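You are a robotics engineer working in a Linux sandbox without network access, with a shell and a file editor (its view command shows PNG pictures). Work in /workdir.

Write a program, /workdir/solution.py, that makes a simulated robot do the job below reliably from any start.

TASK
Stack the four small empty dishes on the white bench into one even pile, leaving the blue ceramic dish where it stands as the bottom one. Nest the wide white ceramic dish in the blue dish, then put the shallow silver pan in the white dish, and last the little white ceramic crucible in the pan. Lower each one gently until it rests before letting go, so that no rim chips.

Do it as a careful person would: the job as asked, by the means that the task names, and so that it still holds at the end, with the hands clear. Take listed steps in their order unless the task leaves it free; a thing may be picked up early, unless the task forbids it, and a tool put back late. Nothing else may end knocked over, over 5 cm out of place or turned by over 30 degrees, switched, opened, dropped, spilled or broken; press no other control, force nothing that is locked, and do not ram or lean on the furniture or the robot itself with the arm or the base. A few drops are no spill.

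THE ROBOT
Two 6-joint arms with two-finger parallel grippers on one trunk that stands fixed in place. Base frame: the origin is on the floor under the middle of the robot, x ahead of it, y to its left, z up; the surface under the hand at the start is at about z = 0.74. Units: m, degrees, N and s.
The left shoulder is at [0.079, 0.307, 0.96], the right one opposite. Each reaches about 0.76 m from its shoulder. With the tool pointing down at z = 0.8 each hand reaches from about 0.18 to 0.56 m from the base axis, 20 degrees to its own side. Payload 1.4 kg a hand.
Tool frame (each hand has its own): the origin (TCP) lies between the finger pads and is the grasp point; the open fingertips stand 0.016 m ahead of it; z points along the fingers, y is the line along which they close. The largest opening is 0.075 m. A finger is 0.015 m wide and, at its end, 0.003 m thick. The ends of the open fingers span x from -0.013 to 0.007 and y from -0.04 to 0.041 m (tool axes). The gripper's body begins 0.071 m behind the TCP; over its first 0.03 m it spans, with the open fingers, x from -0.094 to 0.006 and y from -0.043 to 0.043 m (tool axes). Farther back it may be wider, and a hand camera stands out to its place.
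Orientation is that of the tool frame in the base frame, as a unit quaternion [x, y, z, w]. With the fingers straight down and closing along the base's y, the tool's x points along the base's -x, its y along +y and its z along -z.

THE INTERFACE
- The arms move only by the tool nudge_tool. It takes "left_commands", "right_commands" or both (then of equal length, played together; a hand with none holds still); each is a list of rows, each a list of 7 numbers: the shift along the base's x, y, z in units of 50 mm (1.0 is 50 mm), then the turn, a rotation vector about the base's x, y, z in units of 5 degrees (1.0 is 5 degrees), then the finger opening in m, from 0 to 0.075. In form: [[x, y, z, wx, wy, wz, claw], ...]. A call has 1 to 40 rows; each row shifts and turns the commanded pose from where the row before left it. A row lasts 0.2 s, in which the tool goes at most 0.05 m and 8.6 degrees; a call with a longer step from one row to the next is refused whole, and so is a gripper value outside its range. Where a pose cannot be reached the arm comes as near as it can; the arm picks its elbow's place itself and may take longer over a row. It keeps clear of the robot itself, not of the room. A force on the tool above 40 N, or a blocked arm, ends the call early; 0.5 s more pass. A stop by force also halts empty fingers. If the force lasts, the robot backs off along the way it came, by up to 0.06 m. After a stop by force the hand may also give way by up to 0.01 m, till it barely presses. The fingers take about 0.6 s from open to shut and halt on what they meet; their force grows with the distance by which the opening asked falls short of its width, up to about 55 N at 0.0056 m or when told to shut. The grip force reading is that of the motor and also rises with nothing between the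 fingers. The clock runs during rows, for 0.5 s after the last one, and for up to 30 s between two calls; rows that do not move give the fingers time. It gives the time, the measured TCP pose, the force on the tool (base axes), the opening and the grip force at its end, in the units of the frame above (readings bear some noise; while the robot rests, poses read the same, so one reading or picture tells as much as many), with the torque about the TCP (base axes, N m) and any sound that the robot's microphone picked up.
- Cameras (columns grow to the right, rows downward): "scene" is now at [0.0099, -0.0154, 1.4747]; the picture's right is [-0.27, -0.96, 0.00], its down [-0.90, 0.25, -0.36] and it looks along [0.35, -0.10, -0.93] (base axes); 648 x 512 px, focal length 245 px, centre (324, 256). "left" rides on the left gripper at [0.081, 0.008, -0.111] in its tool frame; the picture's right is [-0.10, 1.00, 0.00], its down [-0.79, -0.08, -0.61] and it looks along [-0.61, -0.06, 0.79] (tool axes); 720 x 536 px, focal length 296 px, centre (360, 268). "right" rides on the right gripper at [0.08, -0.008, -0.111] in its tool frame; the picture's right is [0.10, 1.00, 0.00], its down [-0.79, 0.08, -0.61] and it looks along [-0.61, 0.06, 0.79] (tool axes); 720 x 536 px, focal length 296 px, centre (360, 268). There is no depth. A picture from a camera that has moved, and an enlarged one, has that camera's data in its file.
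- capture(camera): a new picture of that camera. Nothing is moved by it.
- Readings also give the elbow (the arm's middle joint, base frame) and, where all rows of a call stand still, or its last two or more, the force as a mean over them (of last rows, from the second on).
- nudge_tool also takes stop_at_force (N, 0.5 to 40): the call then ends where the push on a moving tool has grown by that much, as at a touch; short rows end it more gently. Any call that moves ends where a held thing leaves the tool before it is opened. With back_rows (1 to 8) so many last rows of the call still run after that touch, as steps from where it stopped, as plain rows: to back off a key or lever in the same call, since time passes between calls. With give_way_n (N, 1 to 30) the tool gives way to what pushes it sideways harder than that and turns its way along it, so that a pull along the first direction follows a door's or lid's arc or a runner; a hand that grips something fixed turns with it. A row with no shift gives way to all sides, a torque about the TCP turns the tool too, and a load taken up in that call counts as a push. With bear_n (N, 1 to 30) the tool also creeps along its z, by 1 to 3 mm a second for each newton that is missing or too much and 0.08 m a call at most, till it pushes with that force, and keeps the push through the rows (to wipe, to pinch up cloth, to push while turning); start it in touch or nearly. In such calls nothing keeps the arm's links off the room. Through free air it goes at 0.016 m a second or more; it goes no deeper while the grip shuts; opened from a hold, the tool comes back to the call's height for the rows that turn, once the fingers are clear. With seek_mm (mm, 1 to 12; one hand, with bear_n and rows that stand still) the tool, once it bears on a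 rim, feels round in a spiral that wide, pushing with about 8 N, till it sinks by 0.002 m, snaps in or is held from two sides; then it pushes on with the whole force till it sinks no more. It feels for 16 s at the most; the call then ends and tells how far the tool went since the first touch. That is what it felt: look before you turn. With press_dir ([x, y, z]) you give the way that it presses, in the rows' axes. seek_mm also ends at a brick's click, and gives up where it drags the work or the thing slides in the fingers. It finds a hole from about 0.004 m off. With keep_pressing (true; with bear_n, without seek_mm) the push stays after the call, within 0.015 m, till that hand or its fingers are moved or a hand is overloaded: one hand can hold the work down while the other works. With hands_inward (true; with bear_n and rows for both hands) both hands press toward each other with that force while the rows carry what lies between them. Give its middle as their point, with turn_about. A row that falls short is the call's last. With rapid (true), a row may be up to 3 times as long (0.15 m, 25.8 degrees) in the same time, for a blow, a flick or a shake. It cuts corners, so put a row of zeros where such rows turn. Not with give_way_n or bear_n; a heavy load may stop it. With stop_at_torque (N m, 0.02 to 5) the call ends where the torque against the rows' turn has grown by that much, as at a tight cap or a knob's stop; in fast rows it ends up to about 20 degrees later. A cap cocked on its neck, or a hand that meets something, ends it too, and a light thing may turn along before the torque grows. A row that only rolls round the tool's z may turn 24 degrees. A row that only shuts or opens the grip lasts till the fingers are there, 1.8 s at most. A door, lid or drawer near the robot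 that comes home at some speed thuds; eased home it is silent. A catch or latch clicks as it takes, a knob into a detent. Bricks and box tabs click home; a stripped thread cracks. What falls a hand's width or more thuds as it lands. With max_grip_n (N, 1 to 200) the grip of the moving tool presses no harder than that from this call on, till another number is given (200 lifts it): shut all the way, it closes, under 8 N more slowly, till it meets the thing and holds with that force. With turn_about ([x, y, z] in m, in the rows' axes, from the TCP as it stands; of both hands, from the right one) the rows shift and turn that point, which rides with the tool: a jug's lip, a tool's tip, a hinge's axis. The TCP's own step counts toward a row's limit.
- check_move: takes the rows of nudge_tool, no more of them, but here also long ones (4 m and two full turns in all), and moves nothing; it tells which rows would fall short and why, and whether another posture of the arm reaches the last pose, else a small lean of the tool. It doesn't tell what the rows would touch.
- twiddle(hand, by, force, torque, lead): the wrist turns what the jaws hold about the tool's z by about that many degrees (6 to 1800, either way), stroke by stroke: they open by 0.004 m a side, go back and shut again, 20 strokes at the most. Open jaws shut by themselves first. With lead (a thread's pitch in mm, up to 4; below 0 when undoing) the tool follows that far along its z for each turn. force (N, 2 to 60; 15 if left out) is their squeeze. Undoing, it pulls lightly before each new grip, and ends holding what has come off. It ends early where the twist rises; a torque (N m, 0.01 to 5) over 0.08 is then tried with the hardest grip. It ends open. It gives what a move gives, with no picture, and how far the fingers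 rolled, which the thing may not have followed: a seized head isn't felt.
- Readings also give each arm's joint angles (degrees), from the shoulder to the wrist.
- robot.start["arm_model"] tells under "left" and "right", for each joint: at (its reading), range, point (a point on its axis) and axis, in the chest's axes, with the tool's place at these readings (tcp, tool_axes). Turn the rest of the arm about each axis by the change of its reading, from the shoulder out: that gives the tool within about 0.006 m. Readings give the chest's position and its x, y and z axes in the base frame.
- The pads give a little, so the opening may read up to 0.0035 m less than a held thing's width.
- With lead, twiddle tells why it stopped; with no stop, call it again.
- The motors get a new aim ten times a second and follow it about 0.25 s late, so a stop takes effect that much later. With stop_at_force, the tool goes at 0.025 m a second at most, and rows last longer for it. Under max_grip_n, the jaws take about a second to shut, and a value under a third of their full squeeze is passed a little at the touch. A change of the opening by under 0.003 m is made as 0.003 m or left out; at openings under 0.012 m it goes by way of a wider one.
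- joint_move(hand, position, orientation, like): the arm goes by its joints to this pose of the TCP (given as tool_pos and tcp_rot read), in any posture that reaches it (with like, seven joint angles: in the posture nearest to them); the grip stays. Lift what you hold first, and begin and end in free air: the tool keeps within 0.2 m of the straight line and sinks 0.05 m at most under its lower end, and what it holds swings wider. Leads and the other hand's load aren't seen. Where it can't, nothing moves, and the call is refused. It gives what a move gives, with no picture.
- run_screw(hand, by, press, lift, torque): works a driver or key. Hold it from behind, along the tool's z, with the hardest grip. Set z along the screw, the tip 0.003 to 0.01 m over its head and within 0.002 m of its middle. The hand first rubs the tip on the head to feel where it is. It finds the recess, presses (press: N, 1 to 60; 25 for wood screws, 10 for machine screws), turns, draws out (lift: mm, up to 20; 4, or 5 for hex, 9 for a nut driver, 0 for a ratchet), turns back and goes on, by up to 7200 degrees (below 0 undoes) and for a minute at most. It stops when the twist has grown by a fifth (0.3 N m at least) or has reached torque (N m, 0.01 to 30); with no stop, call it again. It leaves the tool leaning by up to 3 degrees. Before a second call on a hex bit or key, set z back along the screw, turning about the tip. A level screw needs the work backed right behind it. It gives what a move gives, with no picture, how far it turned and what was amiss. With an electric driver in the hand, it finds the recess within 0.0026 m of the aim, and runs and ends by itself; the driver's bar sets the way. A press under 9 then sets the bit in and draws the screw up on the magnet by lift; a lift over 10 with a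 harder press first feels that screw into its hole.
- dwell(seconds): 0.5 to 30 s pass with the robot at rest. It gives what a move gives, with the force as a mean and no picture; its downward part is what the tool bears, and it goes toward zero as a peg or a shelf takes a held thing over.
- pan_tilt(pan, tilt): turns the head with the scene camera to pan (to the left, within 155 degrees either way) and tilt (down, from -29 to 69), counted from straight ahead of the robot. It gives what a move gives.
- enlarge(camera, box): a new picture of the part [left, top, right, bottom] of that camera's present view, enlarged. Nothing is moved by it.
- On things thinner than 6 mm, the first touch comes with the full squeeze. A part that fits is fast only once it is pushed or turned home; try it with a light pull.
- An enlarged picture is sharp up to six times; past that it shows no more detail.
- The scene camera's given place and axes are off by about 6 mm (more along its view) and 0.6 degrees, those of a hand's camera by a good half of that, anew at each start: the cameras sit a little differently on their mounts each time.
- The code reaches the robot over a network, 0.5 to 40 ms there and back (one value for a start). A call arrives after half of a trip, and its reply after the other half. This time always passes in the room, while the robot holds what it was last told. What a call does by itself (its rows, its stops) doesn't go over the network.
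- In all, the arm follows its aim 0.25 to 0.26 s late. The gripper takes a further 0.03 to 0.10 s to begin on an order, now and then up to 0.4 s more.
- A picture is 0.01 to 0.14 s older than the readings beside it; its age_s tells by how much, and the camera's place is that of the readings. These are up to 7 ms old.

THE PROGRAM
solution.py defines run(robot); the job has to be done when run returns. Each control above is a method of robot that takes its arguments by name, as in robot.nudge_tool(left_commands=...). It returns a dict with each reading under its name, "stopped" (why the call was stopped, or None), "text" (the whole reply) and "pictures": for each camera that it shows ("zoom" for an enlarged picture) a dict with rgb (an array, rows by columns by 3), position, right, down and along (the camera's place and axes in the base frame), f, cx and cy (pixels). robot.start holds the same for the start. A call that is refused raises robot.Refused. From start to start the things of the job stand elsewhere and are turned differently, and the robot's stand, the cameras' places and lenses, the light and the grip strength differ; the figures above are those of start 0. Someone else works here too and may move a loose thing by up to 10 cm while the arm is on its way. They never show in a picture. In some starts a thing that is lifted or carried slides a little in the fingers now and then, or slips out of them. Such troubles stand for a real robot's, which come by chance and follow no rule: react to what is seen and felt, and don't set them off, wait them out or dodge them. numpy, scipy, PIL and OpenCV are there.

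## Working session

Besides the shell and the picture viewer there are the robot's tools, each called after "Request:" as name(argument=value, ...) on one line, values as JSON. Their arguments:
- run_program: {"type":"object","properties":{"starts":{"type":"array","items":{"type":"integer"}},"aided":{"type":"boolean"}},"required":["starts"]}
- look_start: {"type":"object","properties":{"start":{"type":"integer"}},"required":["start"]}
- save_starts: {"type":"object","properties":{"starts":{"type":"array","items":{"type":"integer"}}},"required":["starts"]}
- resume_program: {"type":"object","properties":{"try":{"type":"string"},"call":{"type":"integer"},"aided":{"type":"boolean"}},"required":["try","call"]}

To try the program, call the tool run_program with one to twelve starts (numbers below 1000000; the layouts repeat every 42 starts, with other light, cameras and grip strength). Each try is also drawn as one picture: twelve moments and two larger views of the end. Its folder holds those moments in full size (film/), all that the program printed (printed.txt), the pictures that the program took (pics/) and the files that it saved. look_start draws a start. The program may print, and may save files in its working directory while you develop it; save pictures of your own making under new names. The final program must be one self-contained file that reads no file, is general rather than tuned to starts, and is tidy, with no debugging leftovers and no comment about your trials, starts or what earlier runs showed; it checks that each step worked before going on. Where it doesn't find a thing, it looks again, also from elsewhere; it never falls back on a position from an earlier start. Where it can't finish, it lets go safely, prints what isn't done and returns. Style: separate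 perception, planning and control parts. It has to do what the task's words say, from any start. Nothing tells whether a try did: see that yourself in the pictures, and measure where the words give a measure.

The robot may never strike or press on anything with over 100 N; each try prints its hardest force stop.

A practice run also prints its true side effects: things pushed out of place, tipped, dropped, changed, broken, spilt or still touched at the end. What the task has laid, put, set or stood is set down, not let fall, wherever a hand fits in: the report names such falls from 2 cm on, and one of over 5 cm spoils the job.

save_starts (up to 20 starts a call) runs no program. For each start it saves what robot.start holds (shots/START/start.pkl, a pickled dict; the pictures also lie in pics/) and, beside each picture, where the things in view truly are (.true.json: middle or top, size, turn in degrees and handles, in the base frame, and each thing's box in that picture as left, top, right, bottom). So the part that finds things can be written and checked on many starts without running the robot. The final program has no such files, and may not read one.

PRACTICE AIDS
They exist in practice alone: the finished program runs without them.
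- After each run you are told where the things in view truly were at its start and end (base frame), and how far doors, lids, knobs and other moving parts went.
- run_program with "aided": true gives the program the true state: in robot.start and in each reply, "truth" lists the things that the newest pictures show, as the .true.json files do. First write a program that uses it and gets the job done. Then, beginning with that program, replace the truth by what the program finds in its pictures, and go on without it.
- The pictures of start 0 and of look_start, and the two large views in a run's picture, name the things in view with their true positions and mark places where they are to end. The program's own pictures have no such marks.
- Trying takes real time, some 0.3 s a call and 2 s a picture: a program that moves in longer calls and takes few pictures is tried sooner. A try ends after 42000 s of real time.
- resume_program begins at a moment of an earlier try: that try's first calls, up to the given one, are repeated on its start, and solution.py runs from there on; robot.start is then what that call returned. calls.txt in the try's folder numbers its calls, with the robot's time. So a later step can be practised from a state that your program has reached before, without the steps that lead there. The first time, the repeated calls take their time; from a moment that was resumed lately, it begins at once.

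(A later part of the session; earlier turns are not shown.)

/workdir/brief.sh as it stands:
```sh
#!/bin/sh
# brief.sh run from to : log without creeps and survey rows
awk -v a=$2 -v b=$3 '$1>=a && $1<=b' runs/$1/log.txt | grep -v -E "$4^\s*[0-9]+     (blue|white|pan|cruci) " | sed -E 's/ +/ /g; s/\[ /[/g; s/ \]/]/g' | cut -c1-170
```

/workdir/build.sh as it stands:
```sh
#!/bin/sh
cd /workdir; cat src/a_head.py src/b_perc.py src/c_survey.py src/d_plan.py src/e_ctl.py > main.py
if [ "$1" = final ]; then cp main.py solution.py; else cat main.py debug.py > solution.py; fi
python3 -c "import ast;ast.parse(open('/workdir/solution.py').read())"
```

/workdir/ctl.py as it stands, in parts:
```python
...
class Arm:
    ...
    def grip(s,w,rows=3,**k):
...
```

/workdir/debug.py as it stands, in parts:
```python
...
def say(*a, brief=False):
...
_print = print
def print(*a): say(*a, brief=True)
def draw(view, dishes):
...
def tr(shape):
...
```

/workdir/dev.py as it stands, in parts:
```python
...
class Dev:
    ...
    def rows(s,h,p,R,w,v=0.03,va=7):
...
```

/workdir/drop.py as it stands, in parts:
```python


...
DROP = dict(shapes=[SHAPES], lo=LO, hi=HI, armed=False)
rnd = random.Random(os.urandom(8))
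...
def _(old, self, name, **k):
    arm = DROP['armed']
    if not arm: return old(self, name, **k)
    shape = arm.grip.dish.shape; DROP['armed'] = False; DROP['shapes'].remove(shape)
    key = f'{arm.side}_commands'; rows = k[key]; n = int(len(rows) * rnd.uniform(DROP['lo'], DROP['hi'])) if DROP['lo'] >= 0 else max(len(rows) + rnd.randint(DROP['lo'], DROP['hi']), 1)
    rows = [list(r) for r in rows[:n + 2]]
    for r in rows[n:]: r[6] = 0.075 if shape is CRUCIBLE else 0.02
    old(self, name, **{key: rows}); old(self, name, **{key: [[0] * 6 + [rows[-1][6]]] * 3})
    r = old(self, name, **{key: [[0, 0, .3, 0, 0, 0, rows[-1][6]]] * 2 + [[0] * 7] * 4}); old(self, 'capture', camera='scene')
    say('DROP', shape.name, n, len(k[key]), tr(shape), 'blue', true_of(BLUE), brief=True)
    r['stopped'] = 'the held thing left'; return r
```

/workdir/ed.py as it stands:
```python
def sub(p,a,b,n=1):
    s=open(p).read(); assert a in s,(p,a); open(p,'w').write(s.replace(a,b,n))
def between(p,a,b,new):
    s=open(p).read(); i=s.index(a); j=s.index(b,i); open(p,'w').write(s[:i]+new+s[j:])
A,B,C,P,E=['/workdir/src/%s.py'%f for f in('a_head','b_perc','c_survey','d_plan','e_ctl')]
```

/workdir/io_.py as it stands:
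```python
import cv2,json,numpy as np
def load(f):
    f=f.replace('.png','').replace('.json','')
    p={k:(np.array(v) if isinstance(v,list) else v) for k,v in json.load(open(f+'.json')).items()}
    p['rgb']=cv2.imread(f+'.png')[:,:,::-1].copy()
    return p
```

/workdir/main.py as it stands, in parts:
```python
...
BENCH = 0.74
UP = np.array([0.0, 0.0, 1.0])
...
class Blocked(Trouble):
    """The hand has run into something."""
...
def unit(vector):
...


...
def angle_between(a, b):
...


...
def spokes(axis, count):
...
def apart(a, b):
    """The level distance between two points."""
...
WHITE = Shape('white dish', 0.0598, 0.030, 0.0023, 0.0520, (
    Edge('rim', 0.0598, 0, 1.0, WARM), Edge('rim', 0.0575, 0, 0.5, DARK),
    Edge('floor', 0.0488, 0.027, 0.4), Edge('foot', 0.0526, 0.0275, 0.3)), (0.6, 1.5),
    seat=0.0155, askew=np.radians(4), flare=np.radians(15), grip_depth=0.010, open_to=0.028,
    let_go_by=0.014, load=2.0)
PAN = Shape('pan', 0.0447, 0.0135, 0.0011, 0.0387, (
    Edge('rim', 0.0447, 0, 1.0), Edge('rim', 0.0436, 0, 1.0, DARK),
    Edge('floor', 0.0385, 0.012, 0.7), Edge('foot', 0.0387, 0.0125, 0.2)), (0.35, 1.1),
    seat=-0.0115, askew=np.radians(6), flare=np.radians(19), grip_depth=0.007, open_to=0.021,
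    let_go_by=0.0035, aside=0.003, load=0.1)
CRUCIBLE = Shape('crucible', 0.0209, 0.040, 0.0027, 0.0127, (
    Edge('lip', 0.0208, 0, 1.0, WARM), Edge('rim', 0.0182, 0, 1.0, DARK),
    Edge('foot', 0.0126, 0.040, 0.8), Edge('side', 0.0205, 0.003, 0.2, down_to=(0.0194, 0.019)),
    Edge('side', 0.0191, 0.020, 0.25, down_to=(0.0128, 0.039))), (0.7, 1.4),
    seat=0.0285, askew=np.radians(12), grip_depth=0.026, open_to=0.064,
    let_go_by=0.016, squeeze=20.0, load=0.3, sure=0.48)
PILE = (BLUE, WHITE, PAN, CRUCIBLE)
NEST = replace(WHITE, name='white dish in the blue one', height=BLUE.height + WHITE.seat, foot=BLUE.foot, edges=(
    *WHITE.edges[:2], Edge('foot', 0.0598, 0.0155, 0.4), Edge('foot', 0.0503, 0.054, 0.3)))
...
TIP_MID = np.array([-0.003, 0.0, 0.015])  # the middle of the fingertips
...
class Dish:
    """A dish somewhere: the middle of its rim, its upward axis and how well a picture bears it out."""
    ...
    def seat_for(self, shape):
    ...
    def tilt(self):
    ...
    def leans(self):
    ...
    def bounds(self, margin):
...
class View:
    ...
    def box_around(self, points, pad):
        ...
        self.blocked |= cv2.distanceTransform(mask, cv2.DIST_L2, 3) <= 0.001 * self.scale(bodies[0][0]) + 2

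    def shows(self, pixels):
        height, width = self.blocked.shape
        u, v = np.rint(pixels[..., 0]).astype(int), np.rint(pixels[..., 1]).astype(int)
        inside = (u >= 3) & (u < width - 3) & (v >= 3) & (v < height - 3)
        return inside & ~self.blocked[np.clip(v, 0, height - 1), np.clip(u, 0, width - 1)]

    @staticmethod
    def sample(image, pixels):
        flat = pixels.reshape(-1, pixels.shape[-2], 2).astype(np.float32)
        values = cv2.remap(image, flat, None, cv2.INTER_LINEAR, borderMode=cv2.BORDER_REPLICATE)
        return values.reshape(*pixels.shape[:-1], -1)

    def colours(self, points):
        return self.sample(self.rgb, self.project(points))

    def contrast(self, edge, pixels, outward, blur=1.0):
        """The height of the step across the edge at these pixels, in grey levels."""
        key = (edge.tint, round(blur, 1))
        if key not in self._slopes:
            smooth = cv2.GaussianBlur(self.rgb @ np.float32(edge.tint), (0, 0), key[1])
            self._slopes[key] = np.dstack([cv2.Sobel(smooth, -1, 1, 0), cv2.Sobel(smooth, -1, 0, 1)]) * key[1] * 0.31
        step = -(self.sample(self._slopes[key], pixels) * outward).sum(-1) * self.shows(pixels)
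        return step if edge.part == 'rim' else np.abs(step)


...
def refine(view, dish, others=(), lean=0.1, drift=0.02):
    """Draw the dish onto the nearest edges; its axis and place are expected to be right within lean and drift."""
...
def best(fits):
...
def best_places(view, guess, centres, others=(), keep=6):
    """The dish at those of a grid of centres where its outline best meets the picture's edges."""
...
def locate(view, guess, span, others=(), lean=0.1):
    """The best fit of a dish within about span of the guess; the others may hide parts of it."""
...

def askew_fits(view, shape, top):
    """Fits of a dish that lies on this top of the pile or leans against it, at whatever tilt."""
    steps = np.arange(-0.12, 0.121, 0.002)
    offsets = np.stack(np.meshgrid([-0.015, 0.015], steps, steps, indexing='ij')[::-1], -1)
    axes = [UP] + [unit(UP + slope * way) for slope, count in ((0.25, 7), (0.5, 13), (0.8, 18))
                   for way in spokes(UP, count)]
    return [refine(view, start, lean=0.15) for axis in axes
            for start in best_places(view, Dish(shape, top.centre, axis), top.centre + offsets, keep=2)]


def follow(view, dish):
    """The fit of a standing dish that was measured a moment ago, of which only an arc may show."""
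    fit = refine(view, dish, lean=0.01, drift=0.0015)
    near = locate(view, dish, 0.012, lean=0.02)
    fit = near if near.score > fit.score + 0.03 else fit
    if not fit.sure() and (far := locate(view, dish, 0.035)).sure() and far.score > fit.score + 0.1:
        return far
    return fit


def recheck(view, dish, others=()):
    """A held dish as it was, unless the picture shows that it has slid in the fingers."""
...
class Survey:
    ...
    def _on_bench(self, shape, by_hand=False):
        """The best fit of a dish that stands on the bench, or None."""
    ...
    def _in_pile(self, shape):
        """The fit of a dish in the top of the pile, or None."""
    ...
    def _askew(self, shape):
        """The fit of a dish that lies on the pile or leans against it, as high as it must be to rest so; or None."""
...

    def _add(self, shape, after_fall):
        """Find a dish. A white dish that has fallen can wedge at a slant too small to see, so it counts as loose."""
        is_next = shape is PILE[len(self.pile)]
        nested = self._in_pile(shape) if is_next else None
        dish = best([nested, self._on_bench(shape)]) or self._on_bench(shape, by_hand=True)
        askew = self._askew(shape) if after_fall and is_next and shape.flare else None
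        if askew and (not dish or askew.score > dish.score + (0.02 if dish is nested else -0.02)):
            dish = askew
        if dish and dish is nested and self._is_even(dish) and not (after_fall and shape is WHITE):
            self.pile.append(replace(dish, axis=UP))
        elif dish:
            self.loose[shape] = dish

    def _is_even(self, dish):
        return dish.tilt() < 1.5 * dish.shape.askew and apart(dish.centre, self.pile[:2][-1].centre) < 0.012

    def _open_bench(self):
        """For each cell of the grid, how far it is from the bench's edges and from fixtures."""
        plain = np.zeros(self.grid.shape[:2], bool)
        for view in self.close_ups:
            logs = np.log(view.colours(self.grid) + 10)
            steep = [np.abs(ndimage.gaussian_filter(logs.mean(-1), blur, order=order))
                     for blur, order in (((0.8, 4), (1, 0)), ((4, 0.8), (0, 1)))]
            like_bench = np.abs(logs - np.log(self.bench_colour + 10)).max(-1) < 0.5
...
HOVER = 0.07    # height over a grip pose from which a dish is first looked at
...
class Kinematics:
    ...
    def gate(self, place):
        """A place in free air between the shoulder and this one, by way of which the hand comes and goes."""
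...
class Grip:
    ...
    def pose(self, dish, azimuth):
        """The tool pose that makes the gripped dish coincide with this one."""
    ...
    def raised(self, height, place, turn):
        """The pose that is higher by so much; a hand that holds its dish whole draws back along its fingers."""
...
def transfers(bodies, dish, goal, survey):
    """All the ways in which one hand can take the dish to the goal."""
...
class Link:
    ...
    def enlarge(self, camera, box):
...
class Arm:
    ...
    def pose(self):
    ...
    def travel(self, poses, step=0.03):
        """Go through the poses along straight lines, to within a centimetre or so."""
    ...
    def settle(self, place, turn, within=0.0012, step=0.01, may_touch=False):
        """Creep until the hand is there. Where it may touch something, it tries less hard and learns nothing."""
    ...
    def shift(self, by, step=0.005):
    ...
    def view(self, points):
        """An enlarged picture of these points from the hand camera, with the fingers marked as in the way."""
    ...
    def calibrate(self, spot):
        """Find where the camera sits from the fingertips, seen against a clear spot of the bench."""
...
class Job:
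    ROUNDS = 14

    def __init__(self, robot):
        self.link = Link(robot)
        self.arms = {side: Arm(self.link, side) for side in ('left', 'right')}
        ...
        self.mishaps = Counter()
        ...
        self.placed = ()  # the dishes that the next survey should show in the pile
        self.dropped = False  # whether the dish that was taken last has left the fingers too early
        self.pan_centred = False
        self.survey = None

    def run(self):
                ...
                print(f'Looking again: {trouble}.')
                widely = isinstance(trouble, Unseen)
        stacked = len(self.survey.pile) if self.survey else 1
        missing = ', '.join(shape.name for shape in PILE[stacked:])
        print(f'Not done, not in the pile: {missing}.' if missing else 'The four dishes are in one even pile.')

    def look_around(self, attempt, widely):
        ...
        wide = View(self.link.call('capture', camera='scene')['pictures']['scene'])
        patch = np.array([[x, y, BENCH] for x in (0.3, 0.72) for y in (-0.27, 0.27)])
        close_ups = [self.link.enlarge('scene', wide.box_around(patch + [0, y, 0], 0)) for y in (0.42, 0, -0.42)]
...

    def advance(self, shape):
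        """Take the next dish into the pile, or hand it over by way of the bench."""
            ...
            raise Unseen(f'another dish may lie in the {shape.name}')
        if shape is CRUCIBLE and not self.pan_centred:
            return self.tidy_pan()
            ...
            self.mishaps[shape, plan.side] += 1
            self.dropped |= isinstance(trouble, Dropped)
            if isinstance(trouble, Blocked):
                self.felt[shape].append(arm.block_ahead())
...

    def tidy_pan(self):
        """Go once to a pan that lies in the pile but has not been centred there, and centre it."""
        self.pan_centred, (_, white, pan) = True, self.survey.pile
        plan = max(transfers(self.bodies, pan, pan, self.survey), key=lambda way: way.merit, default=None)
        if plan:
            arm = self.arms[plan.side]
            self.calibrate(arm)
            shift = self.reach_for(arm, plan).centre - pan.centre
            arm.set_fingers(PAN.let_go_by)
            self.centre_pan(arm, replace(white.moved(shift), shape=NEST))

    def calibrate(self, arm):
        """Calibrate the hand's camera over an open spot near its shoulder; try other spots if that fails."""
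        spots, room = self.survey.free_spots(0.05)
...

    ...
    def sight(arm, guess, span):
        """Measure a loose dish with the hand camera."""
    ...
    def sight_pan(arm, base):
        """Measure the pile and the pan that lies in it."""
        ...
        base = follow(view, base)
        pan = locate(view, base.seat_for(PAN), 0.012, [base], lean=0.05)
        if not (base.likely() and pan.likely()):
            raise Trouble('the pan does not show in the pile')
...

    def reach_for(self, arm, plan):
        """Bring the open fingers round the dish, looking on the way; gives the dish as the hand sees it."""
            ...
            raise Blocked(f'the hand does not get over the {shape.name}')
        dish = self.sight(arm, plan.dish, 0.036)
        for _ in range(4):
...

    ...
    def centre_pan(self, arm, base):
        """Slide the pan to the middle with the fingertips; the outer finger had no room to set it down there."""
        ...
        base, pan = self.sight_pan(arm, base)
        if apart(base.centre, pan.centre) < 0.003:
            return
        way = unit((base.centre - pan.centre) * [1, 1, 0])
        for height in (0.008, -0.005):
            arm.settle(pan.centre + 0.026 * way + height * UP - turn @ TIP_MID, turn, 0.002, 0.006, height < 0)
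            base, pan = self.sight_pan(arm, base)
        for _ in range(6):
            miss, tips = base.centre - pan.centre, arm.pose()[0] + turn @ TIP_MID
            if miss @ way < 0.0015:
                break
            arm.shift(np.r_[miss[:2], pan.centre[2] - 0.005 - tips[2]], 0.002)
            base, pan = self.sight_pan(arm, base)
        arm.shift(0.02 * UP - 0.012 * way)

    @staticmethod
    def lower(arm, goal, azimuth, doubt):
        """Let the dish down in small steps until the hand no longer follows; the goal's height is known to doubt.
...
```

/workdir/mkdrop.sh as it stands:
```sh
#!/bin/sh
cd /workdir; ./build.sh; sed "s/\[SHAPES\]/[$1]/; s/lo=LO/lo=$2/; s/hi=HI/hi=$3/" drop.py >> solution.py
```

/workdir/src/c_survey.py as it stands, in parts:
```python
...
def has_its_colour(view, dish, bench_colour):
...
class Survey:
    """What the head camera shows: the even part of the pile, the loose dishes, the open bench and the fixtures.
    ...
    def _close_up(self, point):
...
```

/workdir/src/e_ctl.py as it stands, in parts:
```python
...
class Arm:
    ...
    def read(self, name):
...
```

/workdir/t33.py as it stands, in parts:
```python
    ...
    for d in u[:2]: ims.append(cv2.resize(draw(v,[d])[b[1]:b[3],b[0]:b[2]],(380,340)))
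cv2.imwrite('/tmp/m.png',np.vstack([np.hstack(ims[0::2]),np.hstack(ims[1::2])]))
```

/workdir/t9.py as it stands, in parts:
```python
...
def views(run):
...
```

```bash
cd /workdir; ./brief.sh 032_start19 14 23 'XX|' | cut -c1-150; echo; ./brief.sh 032_start12 16 23 'XX|' | cut -c1-150; echo; ./brief.sh 032_start19 72 80 'XX|' | cut -c1-150; echo; awk '$1>=149 && $1<=200' runs/032_start19/log.txt | grep -E "SURVEY|PLAN|Looking|^ *[0-9]+     (pan)|fit pan" | sed -E 's/ +/ /g; s/\[ /[/g' | cut -c1-130
```

```text
 14 fit white 0.61 [548.8 205.6 769.4] moved [4.8 -4.1 -0.6] tilt [0.5 1.2] T[548. 207. 755.] foot 0.74 tilt 0
 15 creep z 801.4 err [-0.6 1.6 -0.5] [0.3 0.1 -0.] F [0.3, -0.8, 2.8] w 0.028
 16 fit white 0.55 [549.1 207.3 769.7] moved [-0.4 0. -0.3] tilt [-0.2 0.] T[548. 207. 755.] foot 0.74 tilt 0
 17 creep z 776.4 err [-1.6 0.7 -0.9] [0. 0.5 0.1] F [-6.9, 1.0, 1.7] w 0.028
 18 fit white 0.51 [549. 207. 770.2] moved [-0. -0.3 0.2] tilt [-0.1 0.1] T[548. 207. 755.] foot 0.74 tilt 0
 19 creep z 775.5 err [0.2 -1.3 0.7] [0. -0.2 -0.2] F [-2.1, 0.5, 1.7] w 0.012
 20 fingers (0.0, 7) 0.0024 58.2
 21 STOP stopped in row 7 (left hand): the held thing left the tool; the commanded pose is now the measured one
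 22 creep z 829.9 err [-9.4 0.5 -9.3] [0.2 2.5 -0.1] F [4.2, -0.3, -0.9] w 0.0
 22 Looking again: the left arm stopped: stopped in row 7 (left hand): the held thing left the tool; the commanded pose is now the measured one.
 23 travel lead [0. 0. 0. 0. 0. 0.] q [-42 -8 109 80 88 -43] off [0. 0. 0. 0. 0. 0.]

 16 fit white 0.57 [535.5 -17.4 770.6] moved [-0.1 -0.1 0.6] tilt [-0.2 -0.1] T[533. -18. 755.] foot 0.74 tilt 0
 17 creep z 778.0 err [-0.8 0.2 0.7] [0.2 0.4 -0.2] F [-3.4, -2.1, 0.7] w 0.0281
 18 fit white 0.56 [535.3 -17.2 770.3] moved [-0.1 0.2 0.3] tilt [-0. -0.2] T[533. -18. 755.] foot 0.74 tilt 0
 19 creep z 774.8 err [-0.1 -1.3 -0.] [-0.5 -0.2 -0.1] F [1.6, 2.3, 1.3] w 0.0119
 20 fingers (0.0, 7) 0.0023 56.1
 21 STOP stopped in row 7 (right hand): the held thing left the tool; the commanded pose is now the measured one
 22 creep z 827.3 err [-7.9 -2.8 -14.1] [-0.9 2.3 0.4] F [3.0, 2.6, -1.7] w 0.0
 22 Looking again: the right arm stopped: stopped in row 7 (right hand): the held thing left the tool; the commanded pose is now the measured one.

 72 creep z 777.9 err [-1. -0.4 0.7] [0.1 0.3 0.2] F [-4.8, 1.4, 1.9] w 0.0283
 73 fit white 0.52 [556.8 205.2 769.2] moved [-0.2 0.2 -0.8] tilt [0. -0.2] T[555. 205. 755.] foot 0.74 tilt 0
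 74 creep z 776.7 err [2. -1.4 1.9] [-0.1 -0.6 -0.] F [-2.0, 1.0, 0.8] w 0.0123
 75 fingers (0.0, 7) 0.0024 58.1
 76 creep z 804.7 err [2.9 -0.5 3.2] [-0. -0.8 0.1] F [1.1, -0.7, -3.3] w 0.0053
 77 fit white 0.58 [558.9 204.8 772.] moved [-0.9 0.1 -27.] tilt [0. 0.1] T[557. 205. 755.] foot 0.74 tilt 0
 78 STOP stopped in row 1 (left hand): the held thing left the tool; the commanded pose is now the measured one
 79 creep z 828.9 err [-11.6 2.2 -19.7] [0.7 3.6 -0.3] F [2.9, -1.0, -2.2] w 0.0
 79 Looking again: the left arm stopped: stopped in row 1 (left hand): the held thing left the tool; the commanded pose is now the measured one.
 80 travel lead [2.7 0.4 -2.8 0.9 1.7 3.2] q [-42 -8 110 79 88 -42] off [0.1 0.9 0.3 -0.6 0.1 -0.2]

149 Looking again: the right arm stopped: the held thing left.
156 fit pan 0.58 [530.3 42.6 782.8] moved [1.8 -0.9 -1.2] tilt [-0.5 -0.3] T[532. 39. 778.] foot 0.77 tilt 0
156 SURVEY pile 3
156 pan 0.58 [529.4 42.5 784. ] 0.0 T[532. 39. 778.] foot 0.77 tilt 0
159 fit pan 0.77 [532.7 37.2 785.4] moved [3.3 -5.3 1.4] tilt [0.1 1.4] T[532. 39. 778.] foot 0.77 tilt 0
161 fit pan 0.71 [532.9 38.1 783.4] moved [0. -1.1 -0.6] tilt [0.1 0.2] T[532. 39. 778.] foot 0.77 tilt 0
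163 fit pan 0.73 [533. 38.6 784.1] moved [1.4 -0.9 -0.2] tilt [0.1 -0.2] T[532. 39. 778.] foot 0.77 tilt 0
170 fit pan 0.57 [530.1 42.5 783. ] moved [1.7 -1. -1. ] tilt [-0.6 -0.1] T[532. 39. 778.] foot 0.77 tilt 0
170 SURVEY pile 2
170 pan 0.59 [504.5 39.2 804.5] 15.1 T[532. 39. 778.] foot 0.77 tilt 0
170 Looking again: no hand can take the pan to the pile.
175 fit pan 0.58 [529.9 42.3 783.3] moved [1.5 -1.2 -0.7] tilt [-0.6 -0.1] T[532. 39. 778.] foot 0.77 tilt 0
175 SURVEY pile 3
175 pan 0.58 [529.4 42.2 784. ] 0.0 T[532. 39. 778.] foot 0.77 tilt 0
175 PLAN crucible left 0.85 [-28. 0.] [24. 0.] 
179 Looking again: the crucible is not where it was.
185 fit pan 0.57 [529.9 42.5 783.3] moved [1.5 -1. -0.7] tilt [-0.5 -0.2] T[532. 39. 778.] foot 0.77 tilt 0
185 SURVEY pile 2
185 pan 0.60 [508.4 40.8 806.4] 9.0 T[532. 39. 778.] foot 0.77 tilt 0
185 Looking again: no hand can take the pan to the pile.
190 fit pan 0.57 [530.4 42.5 782.5] moved [1.9 -1. -1.5] tilt [-0.6 -0.3] T[532. 39. 778.] foot 0.77 tilt 0
190 SURVEY pile 2
190 pan 0.60 [504.3 39.7 804.4] 15.3 T[532. 39. 778.] foot 0.77 tilt 0
190 Looking again: no hand can take the pan to the pile.
195 fit pan 0.57 [530. 42.3 783.1] moved [1.5 -1.2 -0.9] tilt [-0.5 -0.2] T[532. 39. 778.] foot 0.77 tilt 0
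195 SURVEY pile 3
195 pan 0.57 [529.3 42.3 784. ] 0.0 T[532. 39. 778.] foot 0.77 tilt 0
195 PLAN crucible left 0.90 [-28. 0.] [0. 0.] 
```

```bash
cd /workdir; for r in 26 29; do awk '$1>=94' runs/032_start$r/log.txt | grep -E -B1 "SURVEY" | grep -E "fit pan" | sed -E 's/ +/ /g; s/\[ /[/g' | cut -c1-120 | head -4; awk '$1>=94' runs/032_start$r/log.txt | grep -E "PLAN|^ *[0-9]+     (pan)" | sed -E 's/ +/ /g; s/\[ /[/g' | cut -c1-110 | head -16; done; ./brief.sh 032_start29 174 232 'creep|travel|fit white|follow|' | cut -c1-140
cat > t35.py <<'EOF'
from t9 import *
import time
exec(open('debug.py').read().split('def tr(')[0].replace('def print(*a): say(*a, brief=True)',''))
np.set_printoptions(precision=0,suppress=True)
import pickle
ims=[]
for run,k in [('032_start12',-6),('032_start12',-5),('032_start29',-6),('031_start4',3)]:
    vs=list(views(run)); S0=Survey(*vs[0][1:]); top=S0.pile[0].seat_for(WHITE); S0.pile.append(top)
    S0.close_ups=vs[k][2]; v=S0._close_up(top.centre); t=time.process_time()
    fits=sorted(askew_fits(v,PAN,top),key=lambda d:-d.score); print(run,vs[k][0],'top',top.centre*1000,round(time.process_time()-t,1))
    u=[]
    for d in fits:
        if all(np.linalg.norm(d.centre-o.centre)>.008 or angle_between(d.axis,o.axis)>.08 for o in u): u.append(d)
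    for d in u[:4]: print('  ',round(d.score,2),(d.centre-d.axis*.007)*1000,round(np.degrees(d.tilt())),d.axis[:2]*100,has_its_colour(v,d,S0.bench_colour))
    b=v.box_around(top.bounds(.07),0)
    ims.append(np.vstack([cv2.resize(draw(v,ds)[b[1]:b[3],b[0]:b[2]],(330,280)) for ds in([],u[:1])]))
cv2.imwrite('/tmp/m.png',np.hstack(ims))
EOF
cat > /tmp/e.py <<'EOF'
from ed import *
sub(B,'''    axes = [UP] + [unit(UP + slope * way) for slope, count in ((0.25, 7), (0.5, 13), (0.8, 18))
                   for way in spokes(UP, count)]''','''    axes = [np.cos(tilt) * UP + np.sin(tilt) * way for tilt in np.radians([0, 14, 28, 42, 56])
            for way in spokes(UP, 1 + int(28 * np.sin(tilt)))]''')
EOF
PYTHONPATH=/workdir python3 /tmp/e.py; ./build.sh; OMP_NUM_THREADS=1 python3 t35.py
```

```text
101 fit pan 0.40 [510.8 3.9 784.6] moved [3.8 3.7 0.6] tilt [0.8 -1.4] T[510. 15. 790.] foot 0.762 tilt 20
101 pan 0.54 [484.5 10.1 804.4] 15.4 T[510. 15. 790.] foot 0.762 tilt 20
101 PLAN pan left 0.11 [0. 19.] [-36. -12.] 
160 pan 0.55 [506.4 -0.8 784. ] 0.0 T[523. 3. 777.] foot 0.768 tilt 1
160 PLAN crucible left 0.78 [-28. 0.] [-36. -12.] 
201 pan 0.56 [507.3 0.7 784. ] 0.0 T[523. 3. 776.] foot 0.768 tilt 1
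107 fit pan 0.22 [590.5 78.7 787. ] moved [-19.1 6.4 3. ] tilt [-0.6 -0.2] T[496. -88. 748.] foot 0.74 tilt 0
133 fit pan 0.38 [610.5 57.8 778.8] moved [0.9 -14.4 -5.2] tilt [0.7 0.9] T[600. 45. 788.] foot 0.762 tilt 21
138 fit pan 0.40 [612.8 56.7 776.4] moved [3.3 -15.6 -7.6] tilt [1.4 1.3] T[600. 45. 788.] foot 0.762 tilt 21
143 fit pan 0.38 [614. 59. 776.] moved [4.4 -13.2 -8. ] tilt [0.3 0.7] T[600. 45. 788.] foot 0.762 tilt 21
107 pan 0.53 [502.3 -80.9 753.5] 0.0 T[496. -88. 748.] foot 0.74 tilt 0
107 PLAN pan left 0.72 [0. 19.] [-24. -12.] 
133 pan 0.50 [596. 50.3 800.9] 25.7 T[600. 45. 788.] foot 0.762 tilt 21
138 pan 0.49 [595.6 49.6 800.9] 25.8 T[600. 45. 788.] foot 0.762 tilt 21
143 pan 0.49 [596.2 51. 801. ] 25.5 T[600. 45. 788.] foot 0.762 tilt 21
148 pan 0.49 [594.9 52.8 802.3] 21.7 T[600. 45. 788.] foot 0.762 tilt 21
153 pan 0.50 [595.7 49.5 801. ] 25.6 T[600. 45. 788.] foot 0.762 tilt 21
158 pan 0.50 [595.1 53.2 802.2] 22.2 T[600. 45. 788.] foot 0.762 tilt 21
163 pan 0.51 [594.4 53.1 802.2] 22.0 T[600. 45. 788.] foot 0.762 tilt 21
168 pan 0.50 [595.6 49.5 800.9] 25.8 T[600. 45. 788.] foot 0.762 tilt 21
173 pan 0.50 [593.5 54.8 805.8] 10.9 T[600. 45. 788.] foot 0.762 tilt 21
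173 PLAN pan left 0.02 [0. 19.] [0. -12.] 
206 pan 0.53 [584.1 62. 808.1] 3.3 T[599. 55. 775.] foot 0.765 tilt 2
206 PLAN pan left 0.42 [0. 19.] [-12. -12.] 
222 pan 0.52 [587.1 60.7 807.8] 4.2 T[603. 53. 775.] foot 0.765 tilt 2
222 PLAN pan left 0.00 [0. 19.] [-12. -12.] 
176 fit pan 0.42 [599.4 52.6 819.] moved [5.9 -2.2 13.1] tilt [5.6 13.7] T[600. 45. 788.] foot 0.762 tilt 21
176 fit pan 0.58 [602.5 40.2 802.4] moved [9. -14.6 -3.4] tilt [5.5 22.] T[600. 45. 788.] foot 0.762 tilt 21
176 fit pan 0.58 [602.5 40.2 802.3] moved [9. -14.7 -3.5] tilt [5.4 22.] T[600. 45. 788.] foot 0.762 tilt 21
176 fit pan 0.58 [602.7 39.8 801.6] moved [9.2 -15. -4.2] tilt [4.9 21.8] T[600. 45. 788.] foot 0.762 tilt 21
176 fit pan 0.41 [600.5 49.7 816.8] moved [6.9 -5.1 10.9] tilt [3.1 10.2] T[600. 45. 788.] foot 0.762 tilt 21
178 fit pan 0.60 [599.6 43.8 804.1] moved [-3. 3.6 1.7] tilt [5.7 22.1] T[600. 45. 788.] foot 0.762 tilt 21
181 fit pan 0.63 [597.5 42.6 801.8] moved [-2. -1.2 -2.2] tilt [3. 21.4] T[599. 45. 787.] foot 0.764 tilt 19
185 fit pan 0.64 [596.4 40.5 802.1] moved [-1.2 -2.1 0.3] tilt [2.4 21.3] T[599. 45. 787.] foot 0.765 tilt 19
190 fit pan 0.61 [596.3 40.8 801.8] moved [-0.1 0.2 -0.3] tilt [2.1 21.2] T[599. 45. 787.] foot 0.765 tilt 19
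195 fit pan 0.61 [595.8 41. 802.] moved [-0.5 0.2 0.2] tilt [2.1 21.2] T[599. 45. 787.] foot 0.765 tilt 19
198 fit pan 0.31 [591.1 48.8 801.3] moved [-4.8 7.8 -0.7] tilt [-1.9 17.9] T[599. 55. 775.] foot 0.765 tilt 2
199 Looking again: the pan is not where it was.
206 fit pan 0.43 [598.7 65.4 792.8] moved [-10.9 -6.9 8.8] tilt [-1.1 1.2] T[599. 55. 775.] foot 0.765 tilt 2
206 SURVEY pile 2
206 PLAN pan left 0.42 [0. 19.] [-12. -12.] 
209 fit pan 0.66 [600.6 47.6 789.8] moved [16.5 -14.4 -18.2] tilt [-4.5 2.9] T[599. 55. 775.] foot 0.765 tilt 2
212 fit pan 0.61 [597.8 50.7 790.1] moved [-2.8 3. 0.2] tilt [-4.4 3.2] T[599. 55. 775.] foot 0.765 tilt 2
215 Looking again: something holds up the left hand.
222 fit pan 0.45 [599.3 63.1 795.7] moved [-10.3 -9.2 11.7] tilt [-1.5 1.2] T[603. 53. 775.] foot 0.765 tilt 2
222 SURVEY pile 2
222 PLAN pan left 0.00 [0. 19.] [-12. -12.] 
225 fit pan 0.65 [604. 46.9 790.2] moved [16.9 -13.8 -17.6] tilt [-5. 3.2] T[603. 53. 775.] foot 0.765 tilt 2
227 fit pan 0.59 [600.8 49. 789.9] moved [-3.2 2.1 -0.3] tilt [-4.9 3.4] T[603. 53. 775.] foot 0.765 tilt 2
230 Looking again: something holds up the left hand.
032_start12 211 top [ 415. -269.  796.] 14.1
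   0.45 [ 330. -251.  805.] 58 [ 72. -46.] True
   0.45 [ 340. -262.  779.] 58 [ 71. -46.] True
   0.44 [ 336. -283.  779.] 58 [72. 45.] True
   0.44 [ 347. -230.  801.] 59 [ 47. -72.] True
032_start12 220 top [ 415. -269.  796.] 13.4
   0.49 [ 317. -253.  802.] 57 [84.  1.] True
   0.47 [ 326. -253.  811.] 57 [ 69. -47.] True
   0.46 [ 337. -262.  778.] 43 [ 64. -26.] True
   0.46 [ 338. -237.  804.] 58 [ 61. -59.] True
032_start29 185 top [612.  70. 796.] 12.6
   0.53 [614. -50. 820.] 48 [75.  1.] False
   0.5 [597.  47. 794.] 28 [-11.  46.] True
   0.5 [615.  49. 772.] 26 [-14.  42.] True
   0.48 [602.  55. 800.] 25 [-39.  14.] True
031_start4 113 top [ 590. -220.  796.] 12.5
   0.47 [ 573. -299.  778.] 57 [ -1. -84.] True
   0.47 [ 648. -287.  803.] 1 [-2. -1.] False
   0.45 [ 636. -101.  778.] 54 [44. 68.] False
   0.44 [ 686. -303.  773.] 25 [-41.  -2.] False
```

View /tmp/m.png

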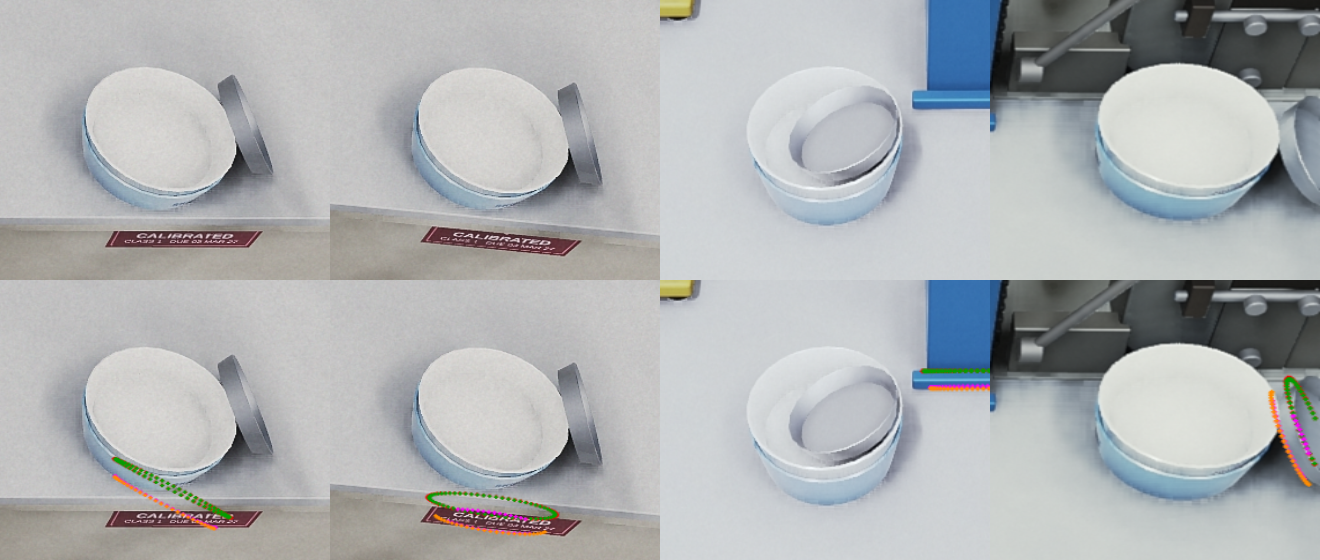

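```bash
cd /workdir; cat > /tmp/e.py <<'EOF'
from ed import *
between(B,"def askew_fits(","def follow(view, dish):",'''def askew_fits(view, shape, top):
    """Fits of a dish that lies on this top of the pile or leans against it, at tilts at which its inside shows."""
    steps = np.arange(-0.12, 0.121, 0.002)
    centres = top.centre + np.stack(np.meshgrid([-0.015, 0.015], steps, steps, indexing='ij')[::-1], -1)
    guesses = [Dish(shape, top.centre, np.cos(tilt) * UP + np.sin(tilt) * way) for tilt in np.radians([0, 14, 28, 42])
               for way in spokes(UP, 1 + int(28 * np.sin(tilt)))]
    return [refine(view, start, lean=0.15) for guess in guesses if guess.axis @ unit(view.eye - top.centre) > 0.3
            for start in best_places(view, guess, centres, keep=2)]


def pan_in(view, base):
    """The fit of the pan in the white dish, where it lies flat or leans on the wall."""
    flat = locate(view, base.seat_for(PAN), 0.012, [base], lean=0.05)
    if flat.score > PAN.sure + 0.12:
        return flat
    guesses = [Dish(PAN, base.centre + 0.014 * way, unit(UP - 0.42 * way)) for way in spokes(UP, 10)]
    leaning = best(locate(view, guess, 0.015, [base], lean=0.15) for guess in guesses)
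    return leaning if leaning.score > max(flat.score + 0.05, PAN.sure) else flat


''')
between(C,"    def _add(self, shape, after_fall):","    def _is_even",'''    def _add(self, shape, after_fall):
        """Find a dish and count it as loose or as part of the pile.

        A white dish that has fallen can be wedged at a slant too small to see, so it is set down anew.
        A pan that has fallen into the white dish need only be slid to the middle.
        """
        is_next, top = shape is PILE[len(self.pile)], self.pile[-1]
        fallen = after_fall and is_next and shape.flare
        nested = self._in_pile(shape) if is_next else None
        dish = best([nested, self._on_bench(shape)]) or self._on_bench(shape, by_hand=True)
        askew = self._askew(shape) if fallen else None
        if askew and (not dish or askew.score > dish.score + (0.05 if dish is nested else -0.02)):
            dish = askew
        if not dish:
            return
        if fallen and shape is PAN and apart(dish.centre, top.centre) < 0.036:
            self.pile.append(replace(top.seat_for(PAN), axis=dish.axis if dish.leans() else UP))
        elif not fallen and dish is nested and self._is_even(dish):
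            self.pile.append(replace(dish, axis=UP))
        else:
            self.loose[shape] = dish

''')
sub(E,"        self.dropped = False  # whether the dish that was taken last has left the fingers too early\n","        self.fallen = False  # whether the next dish may have fallen onto the pile\n")
sub(E,"            self.dropped = False\n","            self.fallen = False\n")
sub(E,"            self.dropped |= isinstance(trouble, Dropped)\n","")
sub(E,'''                widely = isinstance(trouble, Unseen)
''','''                widely = isinstance(trouble, Unseen)
                self.fallen = not self.fallen if widely else self.fallen or isinstance(trouble, Dropped)
''')
between(E,"        patch = np.array([[x, y, BENCH] for x in (0.3, 0.72)","    def advance(",'''        pile = self.survey.pile[:2] if self.survey and self.fallen else []
        patch = np.array([[x, y, BENCH] for x in (0.3, 0.72) for y in (-0.27, 0.27)])
        close_ups = [self.link.enlarge('scene', wide.box_around(patch + [0, y, 0], 0))
                     for y in (0.42, 0, -0.42, *(dish.centre[1] for dish in pile[:1]))]
        self.survey = Survey(wide, close_ups, hand_views, pile)

''')
sub(E,"if shape is CRUCIBLE and not self.pan_centred:","if shape is CRUCIBLE and (not self.pan_centred or self.survey.pile[-1].leans()):")
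between(E,"    def tidy_pan(self):","    def calibrate(self, arm):",'''    def tidy_pan(self):
        """Go to a pan that is in the white dish but has not been centred there, and centre it."""
        self.pan_centred, self.fallen = True, False
        base = replace(self.survey.pile[1], shape=NEST)
        seat = base.seat_for(PAN)
        plan = max(transfers(self.bodies, seat, seat, self.survey), key=lambda way: way.merit, default=None)
        if plan:
            arm = self.arms[plan.side]
            self.calibrate(arm)
            self.hover(arm, plan, PAN.let_go_by)
            self.centre_pan(arm, self.sight(arm, base, 0.036))

''')
sub(E,'''        pan = locate(view, base.seat_for(PAN), 0.012, [base], lean=0.05)
''','''        pan = pan_in(view, base)
''')
between(E,"    def reach_for(self, arm, plan):","        dish = self.sight(arm, plan.dish, 0.036)",'''    @staticmethod
    def hover(arm, plan, opening):
        """Bring the hand high over the dish, turned as for the grip."""
        place, turn = plan.grip.pose(plan.dish, plan.take_from)
        arm.opening, above = opening, plan.grip.raised(HOVER, place, turn)
        arm.travel([(arm.body.gate(place), turn), above])
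        if np.linalg.norm(arm.pose()[0] - above[0]) > 0.025:
            raise Blocked(f'the hand does not get over the {plan.dish.shape.name}')

    def reach_for(self, arm, plan):
        """Bring the open fingers close to the dish, looking on the way; gives the dish as the hand sees it."""
        shape = plan.dish.shape
        self.hover(arm, plan, shape.open_to)
''')
between(E,"        if apart(base.centre, pan.centre) < 0.003:\n            return\n","    @staticmethod\n    def lower(",'''        if apart(base.centre, pan.centre) < 0.003:
            return
        way, rim = unit((base.centre - pan.centre) * [1, 1, 0]), base.seat_for(PAN).centre[2]
        for height in (0.008, -0.005):
            tips = np.r_[pan.centre[:2], rim + height] + 0.026 * way
            arm.settle(tips - turn @ TIP_MID, turn, 0.002, 0.006, height < 0)
            base, pan = self.sight_pan(arm, base)
        for _ in range(6):
            miss, tips = base.centre - pan.centre, arm.pose()[0] + turn @ TIP_MID
            if miss @ way < 0.0015:
                break
            arm.shift(np.r_[miss[:2], base.seat_for(PAN).centre[2] - 0.005 - tips[2]], 0.002)
            base, pan = self.sight_pan(arm, base)
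        arm.shift(0.02 * UP - 0.012 * way)

''')
sub(E,"ROUNDS = 14","ROUNDS = 16")
sub('/workdir/drop.py',"max(len(rows) + rnd.randint(DROP['lo'], DROP['hi']), 1)","max(len(rows) + rnd.randint(DROP['lo'], DROP['hi']), 1); rows = rows + [[0] * 6 + [rows[-1][6]]] * 2")
EOF
PYTHONPATH=/workdir python3 /tmp/e.py; ./mkdrop.sh "PAN," -3 0; awk 'length>120{print FILENAME": "FNR": "length}' main.py; grep -h panlook runs/02[245]_start*/log.txt | awk '{print $4}' | sort -n | awk '{a[NR]=$1} END{print NR, a[1], a[2], a[int(NR*.05)], a[int(NR*.2)], a[int(NR/2)]}'
```

```text
264 0.56 0.57 0.59 0.62 0.66
```

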